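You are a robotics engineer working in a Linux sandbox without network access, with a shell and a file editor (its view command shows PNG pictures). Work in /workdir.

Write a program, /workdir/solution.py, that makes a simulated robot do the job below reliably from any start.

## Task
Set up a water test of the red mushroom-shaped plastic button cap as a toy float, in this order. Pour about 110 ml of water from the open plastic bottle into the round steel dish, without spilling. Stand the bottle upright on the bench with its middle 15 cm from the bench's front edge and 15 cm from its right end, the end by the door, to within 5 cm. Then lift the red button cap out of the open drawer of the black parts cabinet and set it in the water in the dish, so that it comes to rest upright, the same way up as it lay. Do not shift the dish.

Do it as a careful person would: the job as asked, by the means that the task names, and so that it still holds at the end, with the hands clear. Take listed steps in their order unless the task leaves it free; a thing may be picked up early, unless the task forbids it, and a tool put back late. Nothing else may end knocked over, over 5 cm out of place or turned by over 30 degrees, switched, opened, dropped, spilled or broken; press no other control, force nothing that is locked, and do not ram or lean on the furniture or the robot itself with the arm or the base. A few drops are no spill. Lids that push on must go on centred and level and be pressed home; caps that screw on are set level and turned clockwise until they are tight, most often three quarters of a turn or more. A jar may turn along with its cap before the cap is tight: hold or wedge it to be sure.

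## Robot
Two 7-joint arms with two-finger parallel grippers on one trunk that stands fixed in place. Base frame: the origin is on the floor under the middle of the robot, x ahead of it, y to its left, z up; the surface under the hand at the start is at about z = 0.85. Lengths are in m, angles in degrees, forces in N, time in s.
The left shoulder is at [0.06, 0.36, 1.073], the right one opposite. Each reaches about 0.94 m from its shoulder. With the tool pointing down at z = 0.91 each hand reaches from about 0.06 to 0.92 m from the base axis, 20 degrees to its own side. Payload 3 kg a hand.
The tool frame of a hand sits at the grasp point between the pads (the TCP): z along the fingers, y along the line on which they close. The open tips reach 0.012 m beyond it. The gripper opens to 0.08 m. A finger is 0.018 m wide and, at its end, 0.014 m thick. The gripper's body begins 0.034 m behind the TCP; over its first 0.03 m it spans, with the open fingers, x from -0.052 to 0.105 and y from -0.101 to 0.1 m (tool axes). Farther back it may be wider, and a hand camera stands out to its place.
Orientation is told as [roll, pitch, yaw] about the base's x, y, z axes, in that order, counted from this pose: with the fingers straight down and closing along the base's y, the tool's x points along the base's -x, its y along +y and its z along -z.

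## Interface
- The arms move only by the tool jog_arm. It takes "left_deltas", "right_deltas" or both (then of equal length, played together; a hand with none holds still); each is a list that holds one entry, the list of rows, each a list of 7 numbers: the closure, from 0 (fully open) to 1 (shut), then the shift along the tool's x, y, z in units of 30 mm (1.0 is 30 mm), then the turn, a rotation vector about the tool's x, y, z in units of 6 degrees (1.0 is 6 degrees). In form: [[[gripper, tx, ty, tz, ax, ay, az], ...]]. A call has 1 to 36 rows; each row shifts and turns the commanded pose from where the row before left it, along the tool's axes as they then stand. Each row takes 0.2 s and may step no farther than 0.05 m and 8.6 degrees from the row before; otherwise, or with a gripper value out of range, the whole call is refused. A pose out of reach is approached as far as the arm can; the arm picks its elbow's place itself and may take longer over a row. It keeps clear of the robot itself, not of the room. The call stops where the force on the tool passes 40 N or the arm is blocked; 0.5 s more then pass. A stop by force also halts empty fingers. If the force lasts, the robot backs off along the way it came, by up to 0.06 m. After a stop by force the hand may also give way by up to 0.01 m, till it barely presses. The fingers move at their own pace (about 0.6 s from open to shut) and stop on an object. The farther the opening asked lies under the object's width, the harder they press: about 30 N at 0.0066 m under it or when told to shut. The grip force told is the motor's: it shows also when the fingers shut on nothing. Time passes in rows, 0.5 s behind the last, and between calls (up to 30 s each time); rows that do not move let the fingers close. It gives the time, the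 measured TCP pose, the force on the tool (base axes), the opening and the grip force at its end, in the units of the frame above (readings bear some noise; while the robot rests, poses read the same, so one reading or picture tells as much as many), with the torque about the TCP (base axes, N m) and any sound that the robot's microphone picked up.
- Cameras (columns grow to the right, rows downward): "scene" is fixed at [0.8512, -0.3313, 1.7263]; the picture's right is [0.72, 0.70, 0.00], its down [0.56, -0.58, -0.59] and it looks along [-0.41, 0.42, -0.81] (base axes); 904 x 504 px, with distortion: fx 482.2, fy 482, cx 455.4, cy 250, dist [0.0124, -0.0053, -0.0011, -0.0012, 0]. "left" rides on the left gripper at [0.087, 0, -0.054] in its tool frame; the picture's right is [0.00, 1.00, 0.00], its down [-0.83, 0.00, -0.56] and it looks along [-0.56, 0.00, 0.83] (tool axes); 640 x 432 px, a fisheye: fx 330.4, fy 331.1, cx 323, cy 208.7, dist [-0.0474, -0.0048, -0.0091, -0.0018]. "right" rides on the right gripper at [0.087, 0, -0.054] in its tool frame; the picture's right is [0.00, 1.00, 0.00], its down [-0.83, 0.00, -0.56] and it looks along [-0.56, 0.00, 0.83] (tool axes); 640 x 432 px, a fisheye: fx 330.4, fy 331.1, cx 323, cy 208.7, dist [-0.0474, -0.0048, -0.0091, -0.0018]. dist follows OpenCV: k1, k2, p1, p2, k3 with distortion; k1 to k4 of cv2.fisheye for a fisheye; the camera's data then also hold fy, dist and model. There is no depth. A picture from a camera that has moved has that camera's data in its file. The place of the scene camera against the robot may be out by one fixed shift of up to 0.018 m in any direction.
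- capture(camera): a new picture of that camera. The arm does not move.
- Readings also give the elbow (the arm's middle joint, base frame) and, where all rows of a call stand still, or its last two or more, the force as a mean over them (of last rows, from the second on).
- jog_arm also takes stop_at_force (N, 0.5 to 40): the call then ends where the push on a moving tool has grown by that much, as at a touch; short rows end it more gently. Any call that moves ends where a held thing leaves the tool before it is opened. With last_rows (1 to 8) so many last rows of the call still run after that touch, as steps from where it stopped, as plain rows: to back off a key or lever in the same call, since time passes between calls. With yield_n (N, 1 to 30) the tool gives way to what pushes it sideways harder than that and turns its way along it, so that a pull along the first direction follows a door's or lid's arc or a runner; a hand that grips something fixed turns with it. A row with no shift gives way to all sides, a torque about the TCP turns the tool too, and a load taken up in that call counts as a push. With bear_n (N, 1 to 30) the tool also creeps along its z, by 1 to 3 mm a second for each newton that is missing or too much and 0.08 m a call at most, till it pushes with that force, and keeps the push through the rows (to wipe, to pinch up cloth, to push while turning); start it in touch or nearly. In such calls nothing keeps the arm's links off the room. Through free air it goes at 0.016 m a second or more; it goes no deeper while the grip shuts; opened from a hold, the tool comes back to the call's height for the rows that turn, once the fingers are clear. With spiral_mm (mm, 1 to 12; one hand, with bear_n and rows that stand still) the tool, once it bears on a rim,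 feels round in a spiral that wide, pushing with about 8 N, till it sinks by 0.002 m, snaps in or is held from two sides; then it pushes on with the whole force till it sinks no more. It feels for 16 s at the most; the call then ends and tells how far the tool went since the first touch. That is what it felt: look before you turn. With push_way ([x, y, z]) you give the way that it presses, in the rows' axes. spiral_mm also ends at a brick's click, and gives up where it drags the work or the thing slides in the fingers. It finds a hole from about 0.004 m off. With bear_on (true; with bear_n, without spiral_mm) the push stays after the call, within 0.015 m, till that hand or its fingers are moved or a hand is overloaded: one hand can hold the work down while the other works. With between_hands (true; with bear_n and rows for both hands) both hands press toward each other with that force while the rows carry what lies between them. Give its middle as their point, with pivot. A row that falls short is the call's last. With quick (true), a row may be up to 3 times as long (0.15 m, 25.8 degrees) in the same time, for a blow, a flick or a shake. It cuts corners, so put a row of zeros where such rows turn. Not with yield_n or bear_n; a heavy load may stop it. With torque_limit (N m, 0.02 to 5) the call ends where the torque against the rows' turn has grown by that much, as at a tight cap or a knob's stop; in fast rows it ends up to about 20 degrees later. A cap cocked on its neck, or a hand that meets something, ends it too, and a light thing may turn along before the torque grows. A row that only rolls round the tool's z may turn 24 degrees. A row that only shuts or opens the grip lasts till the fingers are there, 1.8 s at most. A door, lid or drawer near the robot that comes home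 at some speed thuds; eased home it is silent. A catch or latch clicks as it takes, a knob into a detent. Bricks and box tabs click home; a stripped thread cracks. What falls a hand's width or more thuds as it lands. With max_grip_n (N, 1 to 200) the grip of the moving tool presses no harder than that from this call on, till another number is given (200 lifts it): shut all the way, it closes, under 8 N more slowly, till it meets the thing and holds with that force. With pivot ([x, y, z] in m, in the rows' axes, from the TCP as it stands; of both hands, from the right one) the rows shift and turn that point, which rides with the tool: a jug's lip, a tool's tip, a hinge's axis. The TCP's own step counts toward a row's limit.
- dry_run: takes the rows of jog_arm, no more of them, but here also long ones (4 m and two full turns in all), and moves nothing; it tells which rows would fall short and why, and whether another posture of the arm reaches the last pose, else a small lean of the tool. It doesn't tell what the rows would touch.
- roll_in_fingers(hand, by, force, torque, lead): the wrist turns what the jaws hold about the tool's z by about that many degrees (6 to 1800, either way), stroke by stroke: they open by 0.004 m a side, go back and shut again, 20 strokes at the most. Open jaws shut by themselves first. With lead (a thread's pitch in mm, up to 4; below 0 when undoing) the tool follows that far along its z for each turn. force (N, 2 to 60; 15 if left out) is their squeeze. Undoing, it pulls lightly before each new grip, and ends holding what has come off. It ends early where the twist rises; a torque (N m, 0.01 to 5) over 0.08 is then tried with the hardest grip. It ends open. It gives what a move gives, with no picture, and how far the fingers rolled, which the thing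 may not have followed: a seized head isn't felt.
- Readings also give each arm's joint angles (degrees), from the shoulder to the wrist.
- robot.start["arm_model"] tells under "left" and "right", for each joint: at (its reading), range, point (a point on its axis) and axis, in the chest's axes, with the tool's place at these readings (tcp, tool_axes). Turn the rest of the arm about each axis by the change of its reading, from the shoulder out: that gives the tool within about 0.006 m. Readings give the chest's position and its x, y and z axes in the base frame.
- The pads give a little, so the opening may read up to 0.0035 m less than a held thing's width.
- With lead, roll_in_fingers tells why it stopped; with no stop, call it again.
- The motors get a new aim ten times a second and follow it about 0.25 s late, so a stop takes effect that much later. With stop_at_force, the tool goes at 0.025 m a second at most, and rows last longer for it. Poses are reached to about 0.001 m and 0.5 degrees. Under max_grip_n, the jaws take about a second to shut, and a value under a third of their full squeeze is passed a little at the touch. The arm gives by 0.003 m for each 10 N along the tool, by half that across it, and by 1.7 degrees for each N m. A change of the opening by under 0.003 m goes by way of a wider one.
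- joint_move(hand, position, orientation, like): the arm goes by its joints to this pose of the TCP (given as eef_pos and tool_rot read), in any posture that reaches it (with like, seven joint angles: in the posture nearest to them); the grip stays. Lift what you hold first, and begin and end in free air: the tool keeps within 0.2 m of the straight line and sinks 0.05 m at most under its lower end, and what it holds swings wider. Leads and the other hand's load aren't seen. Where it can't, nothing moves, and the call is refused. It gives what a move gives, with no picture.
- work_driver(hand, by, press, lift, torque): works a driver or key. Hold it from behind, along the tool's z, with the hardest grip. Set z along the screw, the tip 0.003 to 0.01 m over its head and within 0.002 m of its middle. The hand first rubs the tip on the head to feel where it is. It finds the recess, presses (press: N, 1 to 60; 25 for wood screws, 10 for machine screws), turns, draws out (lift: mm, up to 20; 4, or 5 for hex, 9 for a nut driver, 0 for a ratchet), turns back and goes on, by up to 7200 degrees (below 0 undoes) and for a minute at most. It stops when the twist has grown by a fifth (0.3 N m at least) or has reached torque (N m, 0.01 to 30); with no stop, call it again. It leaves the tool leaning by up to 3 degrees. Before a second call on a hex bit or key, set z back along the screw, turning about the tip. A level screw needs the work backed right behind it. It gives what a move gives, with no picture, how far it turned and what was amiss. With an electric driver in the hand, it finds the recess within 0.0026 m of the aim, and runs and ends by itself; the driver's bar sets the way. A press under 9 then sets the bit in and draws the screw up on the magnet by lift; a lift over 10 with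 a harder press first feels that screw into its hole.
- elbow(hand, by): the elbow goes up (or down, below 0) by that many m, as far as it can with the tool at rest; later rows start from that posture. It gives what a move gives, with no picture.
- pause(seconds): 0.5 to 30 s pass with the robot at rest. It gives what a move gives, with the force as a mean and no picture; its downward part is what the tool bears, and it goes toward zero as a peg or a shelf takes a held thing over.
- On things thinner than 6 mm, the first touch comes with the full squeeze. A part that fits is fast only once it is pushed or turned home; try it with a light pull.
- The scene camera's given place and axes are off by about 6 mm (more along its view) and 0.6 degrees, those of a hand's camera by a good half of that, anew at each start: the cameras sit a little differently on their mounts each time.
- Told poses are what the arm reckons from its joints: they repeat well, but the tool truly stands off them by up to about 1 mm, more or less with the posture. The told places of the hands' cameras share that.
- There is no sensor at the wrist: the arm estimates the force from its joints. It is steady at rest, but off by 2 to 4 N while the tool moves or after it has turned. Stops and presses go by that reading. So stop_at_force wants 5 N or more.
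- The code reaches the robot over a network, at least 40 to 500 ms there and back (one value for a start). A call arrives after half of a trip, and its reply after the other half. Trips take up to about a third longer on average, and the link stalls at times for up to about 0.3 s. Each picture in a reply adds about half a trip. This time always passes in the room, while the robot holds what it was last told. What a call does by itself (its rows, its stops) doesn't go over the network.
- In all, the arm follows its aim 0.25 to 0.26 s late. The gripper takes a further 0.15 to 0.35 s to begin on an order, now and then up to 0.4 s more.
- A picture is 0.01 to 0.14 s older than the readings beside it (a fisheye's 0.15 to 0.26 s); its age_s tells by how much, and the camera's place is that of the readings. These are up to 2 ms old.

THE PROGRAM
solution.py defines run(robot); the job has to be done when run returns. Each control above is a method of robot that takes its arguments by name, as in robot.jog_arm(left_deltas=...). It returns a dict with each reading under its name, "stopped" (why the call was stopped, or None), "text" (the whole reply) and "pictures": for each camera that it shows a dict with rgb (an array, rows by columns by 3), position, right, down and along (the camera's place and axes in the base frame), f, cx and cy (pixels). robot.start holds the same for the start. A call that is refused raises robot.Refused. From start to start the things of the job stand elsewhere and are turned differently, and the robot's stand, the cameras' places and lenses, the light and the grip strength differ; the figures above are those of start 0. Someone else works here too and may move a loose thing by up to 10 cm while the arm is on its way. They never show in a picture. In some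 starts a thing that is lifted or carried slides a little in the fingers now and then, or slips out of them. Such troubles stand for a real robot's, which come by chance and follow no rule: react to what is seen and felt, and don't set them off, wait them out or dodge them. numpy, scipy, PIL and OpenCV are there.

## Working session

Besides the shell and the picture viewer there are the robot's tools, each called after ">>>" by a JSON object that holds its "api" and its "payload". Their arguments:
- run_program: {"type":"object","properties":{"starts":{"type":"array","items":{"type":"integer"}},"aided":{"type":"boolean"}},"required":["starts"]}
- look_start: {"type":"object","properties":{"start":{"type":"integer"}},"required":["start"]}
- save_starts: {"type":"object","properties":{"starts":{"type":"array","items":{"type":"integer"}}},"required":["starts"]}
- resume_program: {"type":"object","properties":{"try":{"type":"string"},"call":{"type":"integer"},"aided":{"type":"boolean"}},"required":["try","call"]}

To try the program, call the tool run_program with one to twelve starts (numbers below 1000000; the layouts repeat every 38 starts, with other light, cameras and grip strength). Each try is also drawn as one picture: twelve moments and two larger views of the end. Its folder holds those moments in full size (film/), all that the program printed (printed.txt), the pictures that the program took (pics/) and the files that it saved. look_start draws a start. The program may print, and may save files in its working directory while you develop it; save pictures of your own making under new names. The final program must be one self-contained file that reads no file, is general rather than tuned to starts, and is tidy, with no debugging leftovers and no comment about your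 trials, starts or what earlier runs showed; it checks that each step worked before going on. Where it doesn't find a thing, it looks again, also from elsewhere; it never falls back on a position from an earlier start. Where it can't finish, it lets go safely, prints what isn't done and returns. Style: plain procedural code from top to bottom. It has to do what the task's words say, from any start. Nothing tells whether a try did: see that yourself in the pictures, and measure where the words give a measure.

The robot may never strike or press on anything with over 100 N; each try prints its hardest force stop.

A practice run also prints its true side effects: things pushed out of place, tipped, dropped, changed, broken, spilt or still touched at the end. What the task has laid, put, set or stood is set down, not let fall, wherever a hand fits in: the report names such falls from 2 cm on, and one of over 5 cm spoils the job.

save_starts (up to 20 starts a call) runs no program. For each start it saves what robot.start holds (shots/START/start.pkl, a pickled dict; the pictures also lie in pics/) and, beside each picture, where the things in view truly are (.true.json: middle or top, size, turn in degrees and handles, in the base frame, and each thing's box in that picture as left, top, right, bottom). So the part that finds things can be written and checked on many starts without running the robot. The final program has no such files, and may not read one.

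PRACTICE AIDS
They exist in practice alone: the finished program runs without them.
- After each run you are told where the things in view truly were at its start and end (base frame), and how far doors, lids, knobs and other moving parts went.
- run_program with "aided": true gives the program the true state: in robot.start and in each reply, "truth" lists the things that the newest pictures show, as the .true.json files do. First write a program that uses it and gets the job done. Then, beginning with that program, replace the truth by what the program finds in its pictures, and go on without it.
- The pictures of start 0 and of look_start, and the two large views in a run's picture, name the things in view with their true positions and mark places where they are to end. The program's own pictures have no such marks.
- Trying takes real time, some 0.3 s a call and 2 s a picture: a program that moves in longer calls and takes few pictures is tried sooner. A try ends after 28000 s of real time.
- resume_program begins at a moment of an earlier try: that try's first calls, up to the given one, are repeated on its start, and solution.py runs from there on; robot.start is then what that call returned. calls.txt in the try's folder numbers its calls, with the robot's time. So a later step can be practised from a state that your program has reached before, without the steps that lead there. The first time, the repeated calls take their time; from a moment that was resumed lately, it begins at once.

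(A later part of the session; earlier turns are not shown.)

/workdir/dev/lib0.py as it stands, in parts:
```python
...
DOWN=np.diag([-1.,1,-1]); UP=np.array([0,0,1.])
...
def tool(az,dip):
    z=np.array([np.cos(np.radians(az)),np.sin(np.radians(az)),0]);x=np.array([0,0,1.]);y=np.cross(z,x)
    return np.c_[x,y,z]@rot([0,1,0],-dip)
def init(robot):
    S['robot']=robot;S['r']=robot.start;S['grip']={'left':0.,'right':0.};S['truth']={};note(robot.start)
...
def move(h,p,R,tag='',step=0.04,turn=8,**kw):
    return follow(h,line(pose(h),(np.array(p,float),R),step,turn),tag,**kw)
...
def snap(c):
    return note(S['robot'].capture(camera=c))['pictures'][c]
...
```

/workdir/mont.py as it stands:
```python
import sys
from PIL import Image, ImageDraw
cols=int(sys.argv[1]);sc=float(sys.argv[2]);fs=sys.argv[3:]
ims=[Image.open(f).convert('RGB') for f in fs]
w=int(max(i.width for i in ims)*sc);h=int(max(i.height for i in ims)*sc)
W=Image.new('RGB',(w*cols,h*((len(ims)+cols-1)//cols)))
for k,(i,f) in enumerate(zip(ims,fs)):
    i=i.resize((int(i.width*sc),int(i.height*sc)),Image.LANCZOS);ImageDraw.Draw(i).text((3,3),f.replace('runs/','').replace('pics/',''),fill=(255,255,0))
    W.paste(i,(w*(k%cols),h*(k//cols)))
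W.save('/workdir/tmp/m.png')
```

>>> {"api": "resume_program", "payload": {"try": "runs/004_start11", "call": 13, "aided": true}}

```text
start 11: the program ran to its end; ended at 63 s after 29 calls; force stops 0; side effects: water bottle is still touched; picture: runs/005_start11/film.png
truly, at the start (base frame, m): distilled water bottle middle [0.475, -0.158, 0.929], turned -48.0 degrees; parts dish middle [0.45, 0.212, 0.867], turned -109.0 degrees; bench front strip top [0.41, 0.65, 0.85], turned -90.0 degrees; mushroom button cap middle [0.877, 0.021, 0.907], turned -90.0 degrees; lid middle [0.6, -0.18, 0.858], turned -90.0 degrees; battery pack middle [0.641, 0.562, 0.896], turned -90.0 degrees; sweep button middle [0.587, 0.558, 0.883], slid to -0.0 (shut 0.0, open 0.003); gears drawer middle [1.019, 0.289, 1.157], slid to 0.0 (shut 0.0, open 0.118); wire drawer middle [1.018, 0.259, 1.2], slid to 0.0 (shut 0.0, open 0.118); caps drawer middle [1.019, 0.23, 1.157], slid to 0.0 (shut 0.0, open 0.118); fifth-lowest-row third-from-left drawer middle [1.019, 0.289, 1.112], slid to 0.0 (shut 0.0, open 0.118); fifth-lowest-row fourth-from-left drawer middle [1.019, 0.23, 1.112], slid to 0.0 (shut 0.0, open 0.118); terminals drawer middle [1.019, 0.349, 1.157], slid to 0.0 (shut 0.0, open 0.118); fifth-lowest-row second-from-left drawer middle [1.019, 0.349, 1.112], slid to 0.0 (shut 0.0, open 0.118); fourth-lowest-row third-from-left drawer middle [1.019, 0.289, 1.067], slid to 0.0 (shut 0.0, open 0.118); servos drawer middle [1.019, 0.17, 1.157], slid to 0.0 (shut 0.0, open 0.118)
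truly, at the end (base frame, m): distilled water bottle middle [0.418, 0.211, 0.979], turned 42.0 degrees; parts dish middle [0.45, 0.212, 0.867], turned -109.0 degrees; mushroom button cap middle [0.877, 0.021, 0.907], turned -90.0 degrees; sweep button middle [0.587, 0.558, 0.883], slid to -0.0 (shut 0.0, open 0.003); servo tester switch middle [0.587, 0.594, 0.882], turned to -12.0 degrees (shut -12.0, open 12.0); battery pack middle [0.641, 0.562, 0.896], turned -90.0 degrees; servo tester middle [0.615, 0.6, 0.884], turned -90.0 degrees; servo angle dial middle [0.591, 0.638, 0.889], turned to -0.0 degrees (shut -90.0, open 90.0); servo horn middle [0.649, 0.628, 0.921], turned to -0.0 degrees (shut -92.0, open 92.0); jumper wire middle [0.557, 0.678, 0.852], turned 50.0 degrees; practice board middle [0.62, 0.74, 0.858], turned -86.0 degrees; lid middle [0.6, -0.18, 0.858], turned -90.0 degrees
truly, parts that move: sweep button slides from 0 (shut) to 3 (open) mm: -0 at the start, -0 to -0 on the way, -0 at the end; gears drawer slides from 0 (shut) to 118 (open) mm: 0 at the start, 0 to 0 on the way, 0 at the end; wire drawer slides from 0 (shut) to 118 (open) mm: 0 at the start, 0 to 0 on the way, 0 at the end; caps drawer slides from 0 (shut) to 118 (open) mm: 0 at the start, 0 to 0 on the way, 0 at the end; fifth-lowest-row third-from-left drawer slides from 0 (shut) to 118 (open) mm: 0 at the start, 0 to 0 on the way, 0 at the end; fifth-lowest-row fourth-from-left drawer slides from 0 (shut) to 118 (open) mm: 0 at the start, 0 to 0 on the way, 0 at the end; terminals drawer slides from 0 (shut) to 118 (open) mm: 0 at the start, 0 to 0 on the way, 0 at the end; fifth-lowest-row second-from-left drawer slides from 0 (shut) to 118 (open) mm: 0 at the start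, 0 to 0 on the way, 0 at the end
.2] deg [ 0.05 -0.2   0.19] q [22.7, 33.3, 47.6, 107.9, -48.2, 52.5, -84.1] F [-1.2, -1.1, -4.2] T [-0.05, -0.08, 0.33] o 0.0563 28.2 
{'name': 'distilled water bottle', 'centre': [0.353, 0.211, 0.922], 'size': [0.058, 0.058, 0.158], 'yaw': 66.0, 'tilt': 66, 'foot_top_z': [0.853, 0.991]} {'name': 'parts dish', 'centre': [0.45, 0.212, 0.867], 'size': [0.104, 0.101, 0.035], 'yaw': -109.0, 'tilt': 0, 'foot_top_z': [0.85, 0.885]} []
72 right t 39.3 err mm [0.4 0.  0. ] deg [-0.01  0.    0.1 ] q [20.9, 36.4, 48.9, 106.4, -44.1, 52.9, -88.2] F [-2.2, -0.8, -4.7] T [0.05, -0.24, 0.46] o 0.056 28.3 
{'name': 'distilled water bottle', 'centre': [0.352, 0.212, 0.91], 'size': [0.058, 0.058, 0.158], 'yaw': 71.0, 'tilt': 72, 'foot_top_z': [0.847, 0.973]} {'name': 'parts dish', 'centre': [0.45, 0.212, 0.867], 'size': [0.104, 0.101, 0.035], 'yaw': -109.0, 'tilt': 0, 'foot_top_z': [0.85, 0.885]} []
76 right t 42.8 err mm [ 0.2  0.  -0.1] deg [ 0.01  0.2  -0.1 ] q [19.5, 38.0, 50.3, 105.3, -41.0, 53.9, -91.1] F [-0.9, -1.3, -6.4] T [0.1, -0.12, 0.4] o 0.056 29.4 
{'name': 'distilled water bottle', 'centre': [0.351, 0.212, 0.908], 'size': [0.058, 0.058, 0.158], 'yaw': 75.0, 'tilt': 76, 'foot_top_z': [0.849, 0.967]} {'name': 'parts dish', 'centre': [0.45, 0.212, 0.867], 'size': [0.104, 0.101, 0.035], 'yaw': -109.0, 'tilt': 0, 'foot_top_z': [0.85, 0.885]} []
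80 right t 46.3 err mm [-0.6  0.2  0.1] deg [ 0.  -0.1  0.1] q [17.7, 39.2, 52.2, 103.9, -37.1, 55.8, -94.2] F [-2.4, -3.2, -6.1] T [0.35, -0.35, 0.44] o 0.056 28.2 
{'name': 'distilled water bottle', 'centre': [0.35, 0.212, 0.914], 'size': [0.058, 0.058, 0.158], 'yaw': 79.0, 'tilt': 80, 'foot_top_z': [0.86, 0.968]} {'name': 'parts dish', 'centre': [0.45, 0.212, 0.867], 'size': [0.104, 0.101, 0.035], 'yaw': -109.0, 'tilt': 0, 'foot_top_z': [0.85, 0.885]} []
83 right t 49.8 err mm [-0.2  0.8  0.1] deg [-0.   0.2 -0. ] q [16.6, 40.2, 53.4, 102.7, -34.8, 57.3, -96.3] F [-3.7, -3.1, -6.7] T [0.11, -0.37, 0.43] o 0.056 29.1 
{'name': 'distilled water bottle', 'centre': [0.35, 0.212, 0.918], 'size': [0.058, 0.058, 0.158], 'yaw': 82.0, 'tilt': 83, 'foot_top_z': [0.868, 0.968]} {'name': 'parts dish', 'centre': [0.45, 0.212, 0.867], 'size': [0.104, 0.101, 0.035], 'yaw': -109.0, 'tilt': 0, 'foot_top_z': [0.85, 0.885]} []
[-3.93, -3.28, -6.71]
back right t 60.1 err mm [ 0.1 -0.4  0.1] deg [-0.1 -0.2 -0. ] q [48.3, 30.8, 27.8, 110.9, -104.9, 81.1, -43.8] F [-1.5, -0.7, -2.3] T [-0.13, -0.21, 0.51] o 0.056 28.2 
[-0.85, -0.77, -2.27]
```

```bash
cd /workdir; ls runs/005_start11/pics/*.png | tr '\n' ' '; P=runs/005_start11/pics; L=($(ls $P/*left.png)); R=($(ls $P/*right.png)); python3 mont.py 3 0.9 ${L[-8]} ${L[-6]} ${L[-4]} ${L[-3]} ${L[-2]} ${L[-1]} ${R[-9]} ${R[-2]} ${R[-1]}
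```

```text
runs/005_start11/pics/021_right.png runs/005_start11/pics/022_left.png runs/005_start11/pics/024_right.png runs/005_start11/pics/025_left.png runs/005_start11/pics/028_right.png runs/005_start11/pics/029_left.png runs/005_start11/pics/031_right.png runs/005_start11/pics/032_left.png runs/005_start11/pics/035_right.png runs/005_start11/pics/036_left.png runs/005_start11/pics/038_right.png runs/005_start11/pics/039_left.png runs/005_start11/pics/042_right.png runs/005_start11/pics/043_left.png runs/005_start11/pics/046_right.png runs/005_start11/pics/047_left.png runs/005_start11/pics/051_right.png runs/005_start11/pics/052_left.png 
```

View /workdir/tmp/m.png

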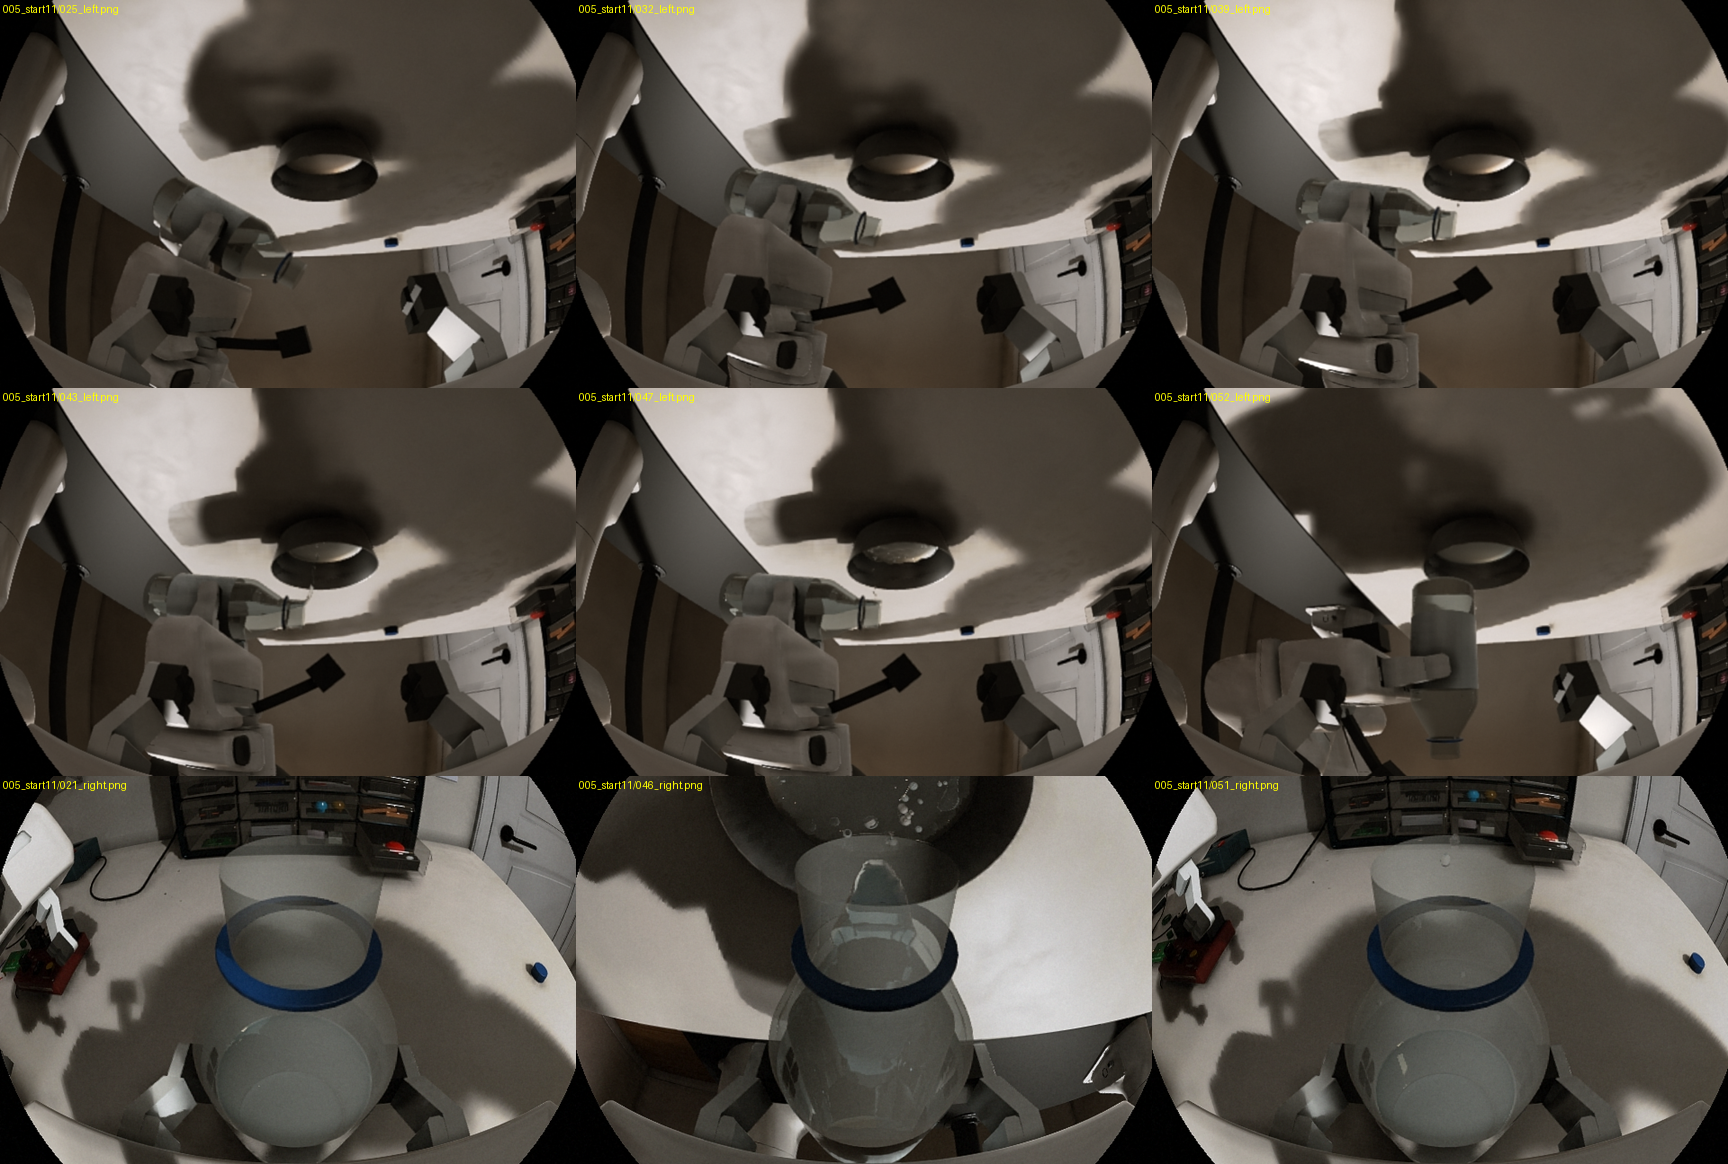

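```bash
cd /workdir; cat > dev/cam.py <<'E'
import numpy as np, json, cv2, pickle, glob
from PIL import Image
from scipy import ndimage as ndi
np.set_printoptions(precision=4,suppress=True,linewidth=200)
def load(f):
    c=json.load(open(f[:-4]+'.json'))
    c={k:(np.array(v) if isinstance(v,list) else v) for k,v in c.items()}
    c['rgb']=np.array(Image.open(f).convert('RGB'));return c
def project(c,P):
    Q=(np.asarray(P)-c['position'])@np.array([c['right'],c['down'],c['along']]).T
    x,y,z=Q[...,0],Q[...,1],Q[...,2];k=c['dist']
    if c['model']=='fisheye':
        r=np.hypot(x,y)+1e-12;t=np.arctan2(r,z);t2=np.minimum(t,1.25)**2
        s=t*(1+t2*(k[0]+t2*(k[1]+t2*(k[2]+t2*k[3]))))/r;u,v=x*s,y*s
    else:
        z=np.maximum(z,1e-6);a,b=x/z,y/z;r2=np.minimum(a*a+b*b,3);s=1+r2*(k[0]+r2*(k[1]+r2*k[4]))
        u=a*s+2*k[2]*a*b+k[3]*(r2+2*a*a);v=b*s+k[2]*(r2+2*b*b)+2*k[3]*a*b
    return np.stack([c['f']*u+c['cx'],c['fy']*v+c['cy']],-1)
def rays(c,uv):
    uv=np.asarray(uv,float);K=np.array([[c['f'],0,c['cx']],[0,c['fy'],c['cy']],[0,0,1]])
    un=cv2.fisheye.undistortPoints if c['model']=='fisheye' else cv2.undistortPoints
    n=un(uv.reshape(-1,1,2),K,np.array(c['dist'],float)).reshape(-1,2)
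    d=np.c_[n,np.ones(len(n))]@np.array([c['right'],c['down'],c['along']])
    return (d/np.linalg.norm(d,axis=1)[:,None]).reshape(uv.shape[:-1]+(3,))
def circle(c,r,n=90):
    a=np.arange(n)*2*np.pi/n;return np.asarray(c)+r*np.c_[np.cos(a),np.sin(a),0*a]
def stretch(im,lo=1,hi=99):
    a,b=np.percentile(im,[lo,hi]);return np.clip((im-a)/(b-a)*255,0,255).astype(np.uint8)
E
python3 - <<'E'
import sys;sys.path.insert(0,'/workdir/dev')
from cam import *
P='/workdir/runs/'
out=[]
for f,box in [('004_start11/pics/008_right.png',(190,0,450,432)),('005_start11/pics/021_right.png',(200,0,460,432)),('005_start11/pics/051_right.png',(200,0,460,432))]:
    c=load(P+f);im=c['rgb'][box[1]:box[3],box[0]:box[2]]
    out.append(cv2.resize(stretch(cv2.GaussianBlur(im.astype(np.float32),(0,0),0.8),5,90),None,fx=2.2,fy=2.2,interpolation=cv2.INTER_CUBIC))
Image.fromarray(np.hstack(out)).save('/workdir/tmp/m.png')
E
```

```text
(no output)
```

View /workdir/tmp/m.png

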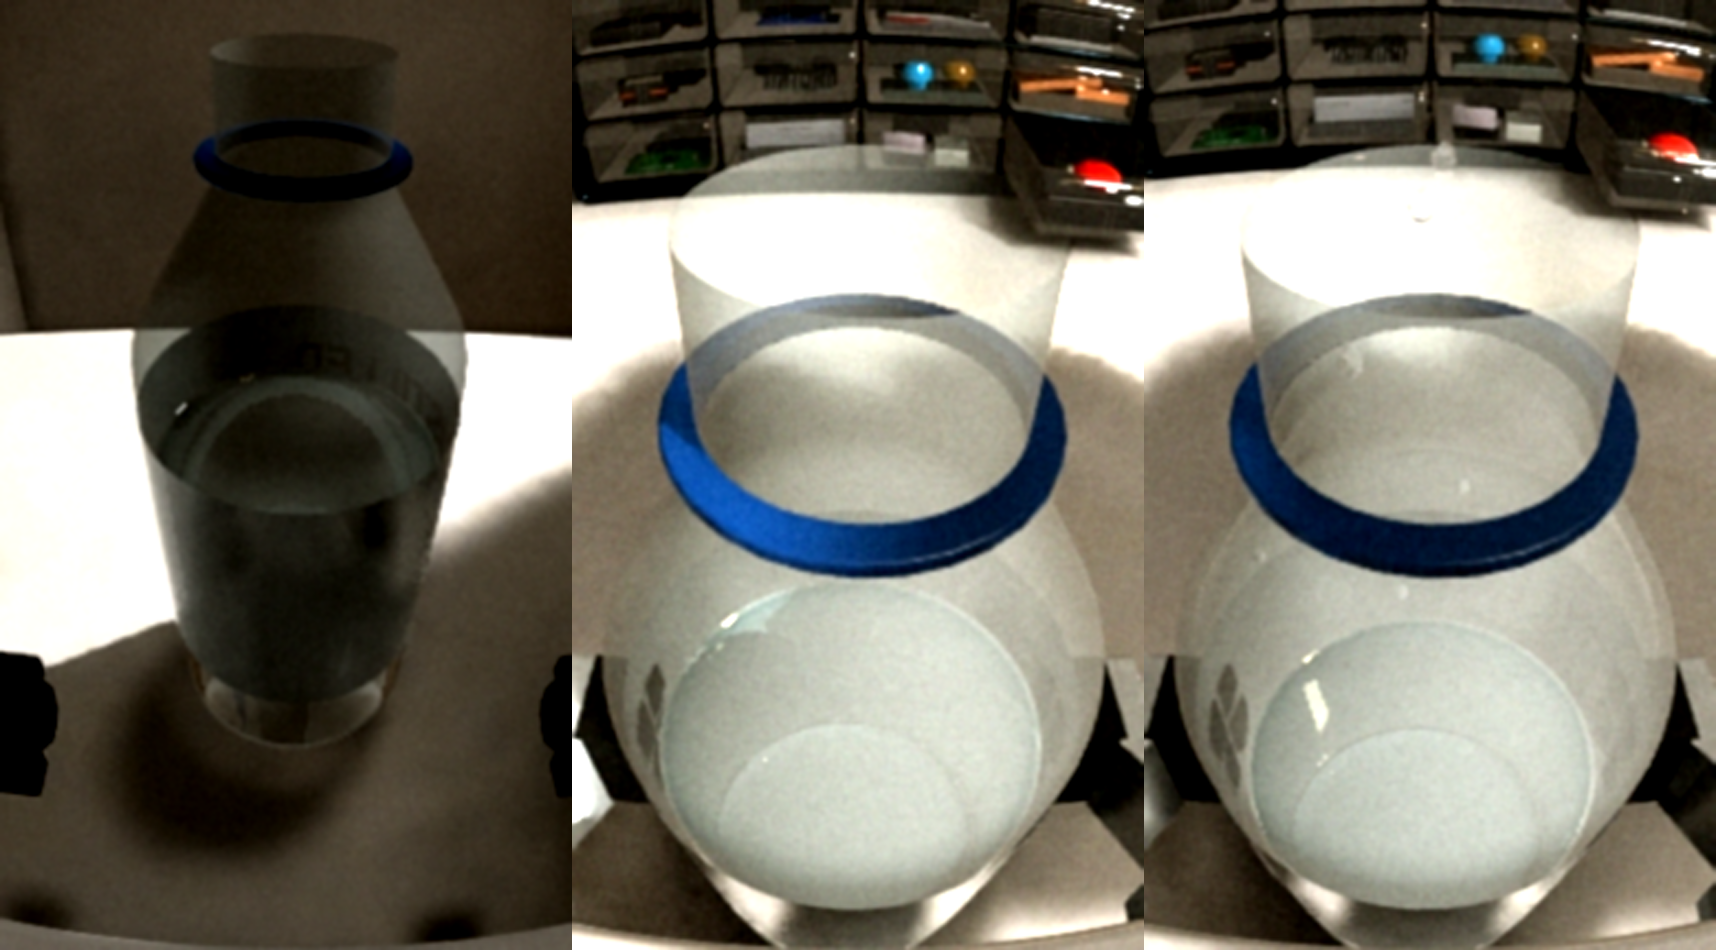

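```bash
cd /workdir; cat >> dev/lib0.py <<'E'
CAM=np.array([0.087,0,-0.054]);LOOK=np.array([-0.56,0,0.828])
def view(target,dist,az,dip):
    R=tool(az,dip);return np.array(target)-R@(LOOK*dist+CAM),R
E
cat > dev/e3.py <<'E'
def run(robot):
    init(robot)
    b=np.array([0.571,-0.073,0.85]);d=np.array([0.472,0.322,0.85]);c=np.array([0.827,-0.029,0.907])
    for az,dip,dist in [(180,56,0.3),(90,56,0.2),(30,56,0.25),(90,25,0.25),(150,90,0.22)]:
        move('left',*view(d+0.03*UP,dist,az,dip),'d');snap('left')
    move('left',[0.35,0.55,1.25],DOWN,'park')
    for az,dip,dist,h in [(180,75,0.2,0.14),(-90,56,0.17,0.14),(-20,56,0.2,0.14),(-20,20,0.2,0.14),(-20,0,0.22,0.12),(-90,0,0.22,0.12),(-90,-15,0.25,0.12),(-90,56,0.25,0.14)]:
        move('right',*view(b+h*UP,dist,az,dip),'b');snap('right')
    move('right',[0.72,-0.03,1.12],tool(180,105),'c');snap('right')
    move('right',c+[-0.03,0,0.06],tool(180,110),'c');snap('right');snap('scene')
    move('right',c+[-0.005,0,0.02],tool(180,110),'c',step=0.01,stop_at_force=8);snap('right');snap('scene')
    move('left',[0.6,0.35,1.2],DOWN,'l')
    move('left',*view(c+[-0.03,0,0.02],0.3,120,135),'l');snap('left')
E
cat dev/lib0.py dev/e3.py > solution.py
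```

```text
(no output)
```

>>> {"api": "run_program", "payload": {"starts": [16]}}

```text
start 16: the program ran to its end; ended at 44 s after 38 calls; force stops 0; side effects: drawer a4 is still touched; picture: runs/006_start16/film.png
truly, at the start (base frame, m): distilled water bottle middle [0.571, -0.073, 0.929], turned -138.0 degrees; parts dish middle [0.472, 0.322, 0.867], turned -65.0 degrees; bench front strip top [0.36, 0.6, 0.85], turned -90.0 degrees; mushroom button cap middle [0.827, -0.029, 0.907], turned -90.0 degrees; lid middle [0.55, -0.23, 0.858], turned -90.0 degrees; boards drawer middle [0.968, 0.329, 1.2], slid to 0.0 (shut 0.0, open 0.118); terminals drawer middle [0.969, 0.299, 1.157], slid to 0.0 (shut 0.0, open 0.118); gears drawer middle [0.969, 0.239, 1.157], slid to 0.0 (shut 0.0, open 0.118); relays drawer middle [0.969, 0.358, 1.157], slid to 0.0 (shut 0.0, open 0.118); wire drawer middle [0.968, 0.209, 1.2], slid to 0.0 (shut 0.0, open 0.118); fifth-lowest-row second-from-left drawer middle [0.969, 0.299, 1.112], slid to 0.0 (shut 0.0, open 0.118); fifth-lowest-row third-from-left drawer middle [0.969, 0.239, 1.112], slid to 0.0 (shut 0.0, open 0.118); fifth-lowest-row far-left drawer middle [0.969, 0.358, 1.112], slid to 0.0 (shut 0.0, open 0.118); caps drawer middle [0.969, 0.18, 1.157], slid to 0.0 (shut 0.0, open 0.118); fourth-lowest-row second-from-left drawer middle [0.969, 0.299, 1.067], slid to 0.0 (shut 0.0, open 0.118); fifth-lowest-row fourth-from-left drawer middle [0.969, 0.18, 1.112], slid to 0.0 (shut 0.0, open 0.118)
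truly, at the end (base frame, m): distilled water bottle middle [0.571, -0.073, 0.929], turned -138.0 degrees; parts dish middle [0.472, 0.322, 0.867], turned -65.0 degrees; mushroom button cap middle [0.83, -0.029, 0.907], turned -90.0 degrees; project box middle [0.83, -0.029, 0.886], turned -90.0 degrees; bottom-row far-right drawer middle [0.857, -0.029, 0.889], slid to 0.1114 (shut 0.0, open 0.118); small motor middle [0.888, -0.043, 0.881], turned -10.0 degrees; second-lowest-row far-right drawer middle [0.968, -0.029, 0.95], slid to 0.0 (shut 0.0, open 0.118); third-lowest-row far-right drawer middle [0.968, -0.029, 1.011], slid to 0.0 (shut 0.0, open 0.118); second-lowest-row centre-right drawer middle [0.968, 0.09, 0.95], slid to 0.0 (shut 0.0, open 0.118); bottom-row centre-right drawer middle [0.968, 0.09, 0.889], slid to 0.0 (shut 0.0, open 0.118); fourth-lowest-row far-right drawer middle [0.969, -0.059, 1.067], slid to 0.0 (shut 0.0, open 0.118); fourth-lowest-row seventh-from-left drawer middle [0.969, 0.001, 1.067], slid to 0.0 (shut 0.0, open 0.118); third-lowest-row centre-right drawer middle [0.968, 0.09, 1.011], slid to 0.0 (shut 0.0, open 0.118); fourth-lowest-row sixth-from-left drawer middle [0.969, 0.06, 1.067], slid to 0.0 (shut 0.0, open 0.118); fifth-lowest-row far-right drawer middle [0.965, -0.059, 1.112], slid to 0.004 (shut 0.0, open 0.118); fifth-lowest-row seventh-from-left drawer middle [0.969, 0.001, 1.112], slid to 0.0 (shut 0.0, open 0.118)
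truly, parts that move: boards drawer slides from 0 (shut) to 118 (open) mm: 0 at the start, 0 to 0 on the way, 0 at the end; terminals drawer slides from 0 (shut) to 118 (open) mm: 0 at the start, 0 to 0 on the way, 0 at the end; gears drawer slides from 0 (shut) to 118 (open) mm: 0 at the start, 0 to 0 on the way, 0 at the end; relays drawer slides from 0 (shut) to 118 (open) mm: 0 at the start, 0 to 0 on the way, 0 at the end; wire drawer slides from 0 (shut) to 118 (open) mm: 0 at the start, 0 to 0 on the way, 0 at the end; fifth-lowest-row second-from-left drawer slides from 0 (shut) to 118 (open) mm: 0 at the start, 0 to 0 on the way, 0 at the end; fifth-lowest-row third-from-left drawer slides from 0 (shut) to 118 (open) mm: 0 at the start, 0 to 0 on the way, 0 at the end; fifth-lowest-row far-left drawer slides from 0 (shut) to 118 (open) mm: 0 at the start, 0 to 0 on the way, 0 at the end
9.0] F [-6.0, -5.5, -1.0] T [0.08, 0.08, -0.38] o 0.08 0.1 
d left t 12.4 err mm [ 0.8 -0.6 -0.8] deg [-0.  -0.2 -0.1] q [-1.3, -24.5, 4.4, 153.9, 2.5, 50.4, -28.8] F [-1.4, -2.8, -1.0] T [0.02, -0.11, 0.28] o 0.08 0.0 
park left t 14.8 err mm [-0.4  0.4  1. ] deg [ 0.2 -0.  -0.1] q [-19.7, -37.8, -9.3, 126.9, -5.5, 90.6, -27.1] F [0.9, 0.0, -2.3] T [0.2, 0.17, 0.05] o 0.08 0.1 
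b right t 16.4 err mm [ 0.2  1.2 -0.1] deg [0.22 0.   0.29] q [15.9, 15.4, 12.7, 91.8, 3.6, 86.6, 28.2] F [-1.1, -0.4, 0.3] T [-0.03, -0.28, -0.01] o 0.08 0.0 
b right t 19.5 err mm [-0.6 -0.8  0.3] deg [ 0.32 -0.1  -0.33] q [24.2, 25.8, 21.6, 85.0, -32.5, 96.4, -40.8] F [-2.5, -2.4, 0.3] T [0.05, -0.25, 0.54] o 0.08 0.1 
b right t 22.0 err mm [-0.1 -0.1  0.1] deg [0.09 0.1  0.17] q [15.5, -6.8, 22.4, 128.5, -38.0, 45.1, -97.3] F [-1.1, -1.1, -0.7] T [-0.2, -0.24, 0.65] o 0.08 0.1 
b right t 23.8 err mm [-0.2  1.2  0.4] deg [-0.38 -0.4   0.1 ] q [17.5, -3.5, 35.8, 138.0, -84.9, 62.9, -48.8] F [-2.5, -0.5, 0.1] T [-0.25, -0.22, 0.78] o 0.08 0.1 
b right t 25.0 err mm [ 0.7 -0.6  0. ] deg [0.1  0.13 0.15] q [24.4, 12.7, 39.6, 139.8, -100.1, 93.6, -31.0] F [-2.8, -2.3, 0.3] T [-0.28, -0.22, 0.89] o 0.08 0.0 
b right t 27.7 err mm [-13.5  -8.5   0.3] deg [ 6.9  -0.13 -0.15] q [53.2, 81.4, 18.5, 22.1, -92.5, 141.5, -69.9] F [-3.2, -0.9, 0.2] T [-0.08, 0.0, 0.66] o 0.08 0.0 
b right t 28.5 err mm [-13.1 -41.5  24.9] deg [  7.07 -15.     0.83] q [53.2, 81.3, 18.5, 22.2, -92.6, 141.4, -69.9] F [-3.0, -0.9, 0.4] T [-0.16, -0.03, 0.65] o 0.08 0.1 
b right t 30.9 err mm [-1.3  0.5  0.1] deg [0.32 0.1  0.41] q [4.6, 33.7, 54.8, 73.3, -47.2, 114.0, -37.0] F [-2.5, -1.9, -0.4] T [0.1, -0.27, 0.65] o 0.08 0.0 
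c right t 34.1 err mm [ 0.6 -0.6 -0.1] deg [-0.15  0.4   0.19] q [-5.2, 33.8, 46.2, 77.2, -34.2, 68.0, 43.7] F [-2.2, 0.3, -1.0] T [-0.23, -0.4, 0.01] o 0.08 0.2 
c right t 35.8 err mm [-0.1 -0.6  0.5] deg [ 0.1   0.1  -0.28] q [1.6, 51.3, 36.9, 70.0, -45.9, 53.4, 46.5] F [-1.3, 0.5, -1.1] T [-0.22, -0.42, 0.05] o 0.08 0.0 
c right t 38.4 err mm [ 0.   0.1 -1.1] deg [0.23 0.1  0.09] q [4.3, 59.9, 36.1, 60.6, -48.4, 54.0, 45.2] F [0.0, -0.4, 1.4] T [0.14, -0.02, 0.19] o 0.0798 0.1 
l left t 41.0 err mm [ 0.7 -0.1 -0.9] deg [ 0.   0.2 -0.1] q [-9.0, -3.9, 9.7, 104.2, 0.6, 79.9, 0.6] F [0.4, 1.0, 0.7] T [-0.19, 0.06, 0.01] o 0.08 0.0 
l left t 43.7 err mm [-0.5  0.5  0. ] deg [-0.05  0.1   0.35] q [-4.5, 18.0, 22.8, 114.8, 60.0, 26.8, -95.0] F [1.4, -2.5, -0.8] T [0.1, 0.06, 0.64] o 0.08 0.1
```

```bash
cd /workdir; P=runs/006_start16/pics; ls $P/*.png | xargs -n1 basename | tr '\n' ' '; python3 - <<'E'
import sys;sys.path.insert(0,'/workdir/dev')
from cam import *
fs=sorted(glob.glob('/workdir/runs/006_start16/pics/*.png'))
R=[f for f in fs if 'right' in f];L=[f for f in fs if 'left' in f];Sx=[f for f in fs if 'scene' in f]
g=lambda im:(255*(im/255.)**0.55).astype(np.uint8)
a=np.hstack([g(load(f)['rgb']) for f in R[-3:]])
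l=cv2.resize(g(load(L[-1])['rgb'])[::-1,::-1][20:300,170:470],(960,896),interpolation=cv2.INTER_CUBIC)
c=load(Sx[-1]);u,v=project(c,[0.8,-0.029,0.98]).astype(int)
s=cv2.resize(g(c['rgb'])[v-70:v+70,u-75:u+75],(960,896),interpolation=cv2.INTER_CUBIC)
Image.fromarray(np.vstack([a,np.hstack([l,s])])).save('/workdir/tmp/m.png')
E
```

```text
000_left.png 000_right.png 000_scene.png 002_left.png 004_left.png 007_left.png 009_left.png 012_left.png 015_right.png 018_right.png 020_right.png 022_right.png 025_right.png 027_right.png 029_right.png 032_right.png 034_right.png 036_right.png 037_scene.png 039_right.png 040_scene.png 044_left.png 
```

View /workdir/tmp/m.png

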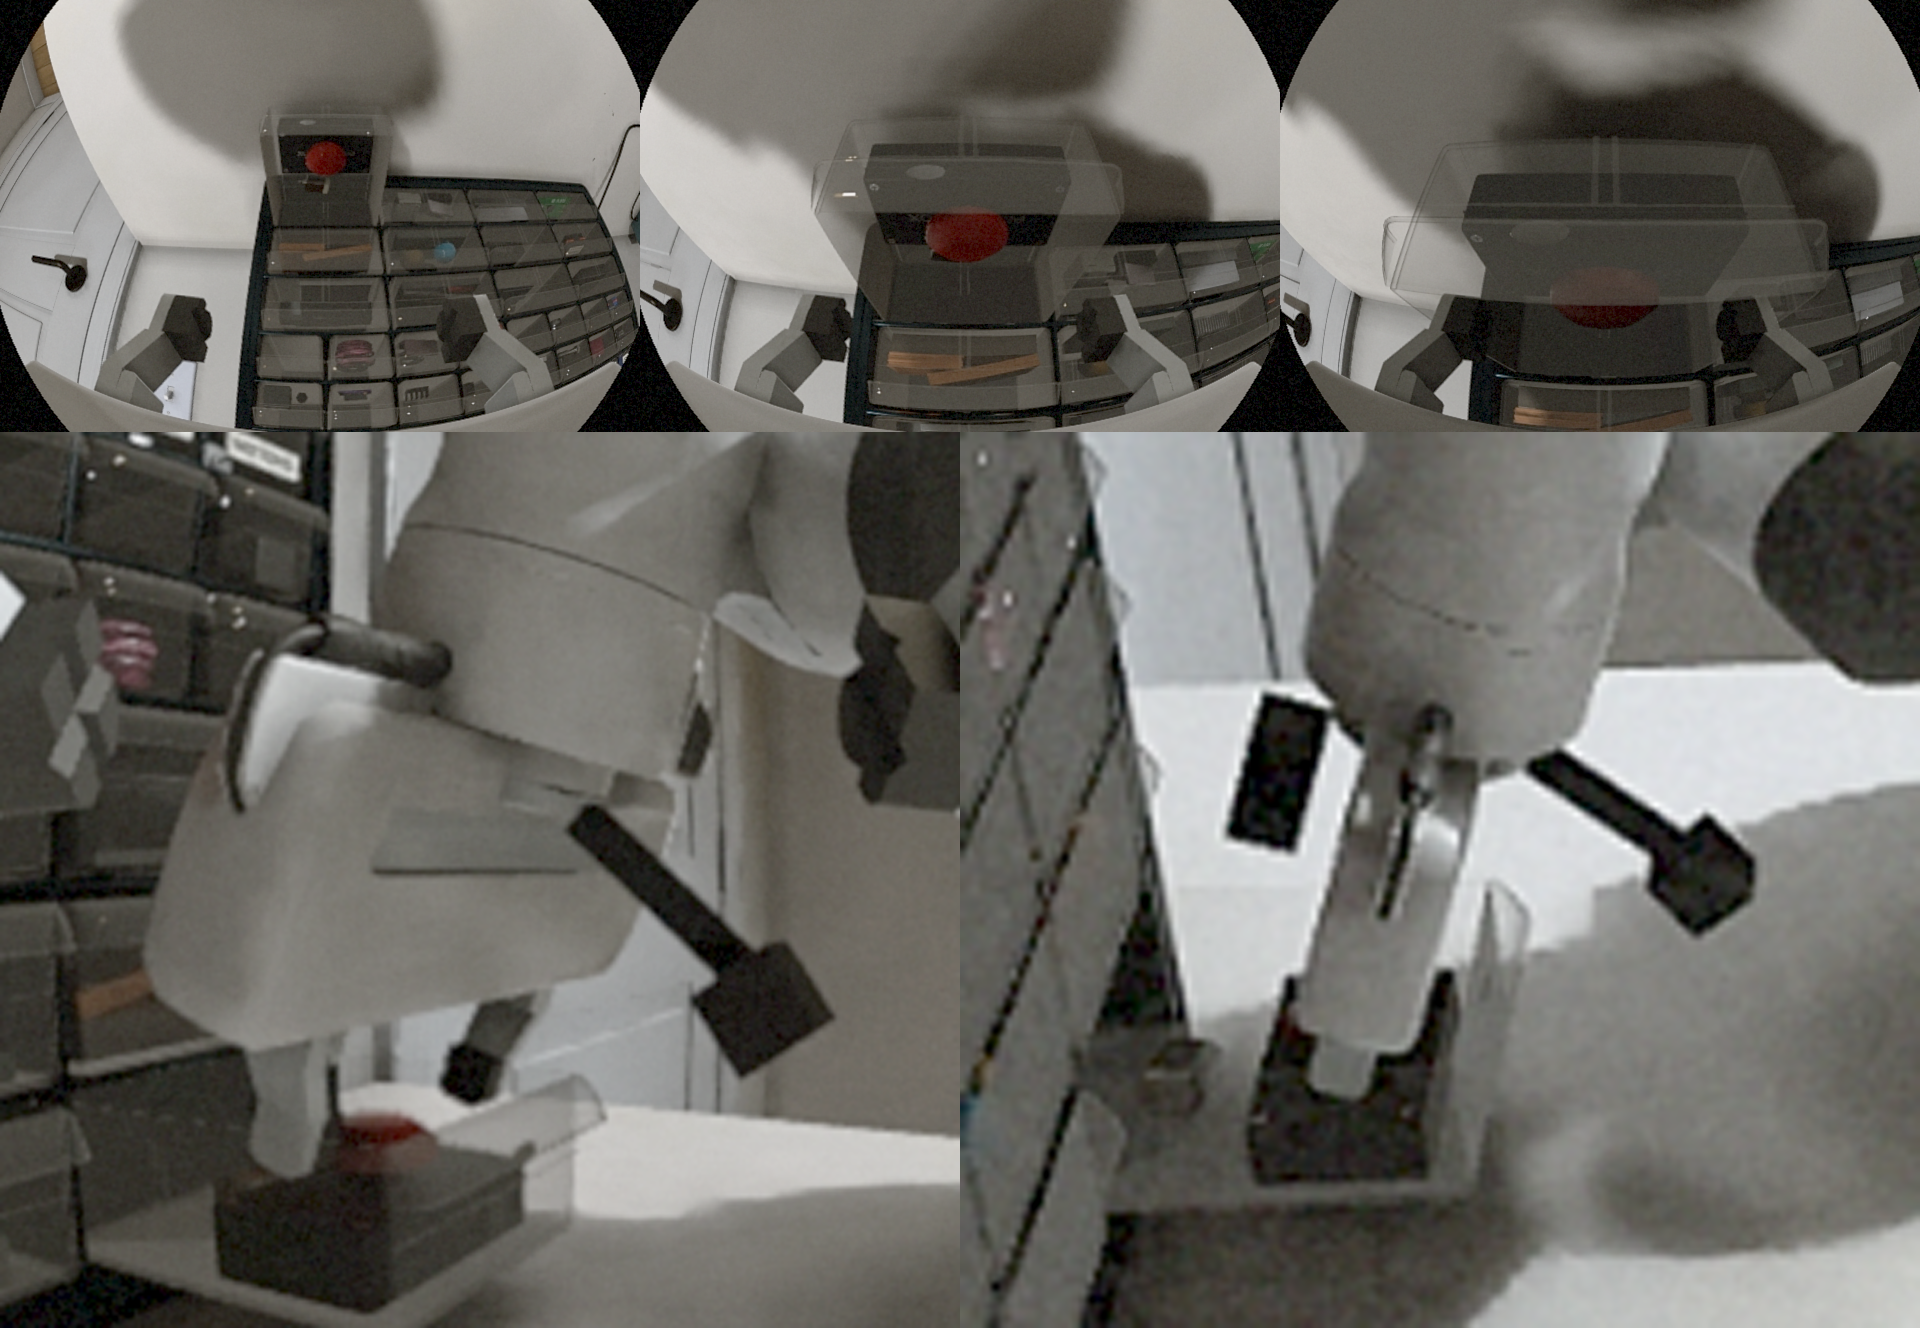

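```bash
cd /workdir; python3 - <<'E'
import sys;sys.path.insert(0,'/workdir/dev')
from cam import *
P='/workdir/runs/006_start16/pics/'
g=lambda im:(255*(im/255.)**0.7).astype(np.uint8)
def crop(f,p,s):
    c=load(P+f+'.png');u,v=project(c,p)
    return cv2.resize(cv2.getRectSubPix(g(c['rgb']),(s,s),(u,v)),(400,400),interpolation=cv2.INTER_CUBIC)
a=np.hstack([crop(f+'_left',[0.472,0.322,0.87],220) for f in ['002','004','009','012']])
b=[crop(f+'_right',[0.571,-0.073,0.95],240) for f in ['015','018','020','022','025','027','029','032']]
Image.fromarray(np.vstack([a,np.hstack(b[:4]),np.hstack(b[4:])])).save('/workdir/tmp/m.png')
E
```

```text
(no output)
```

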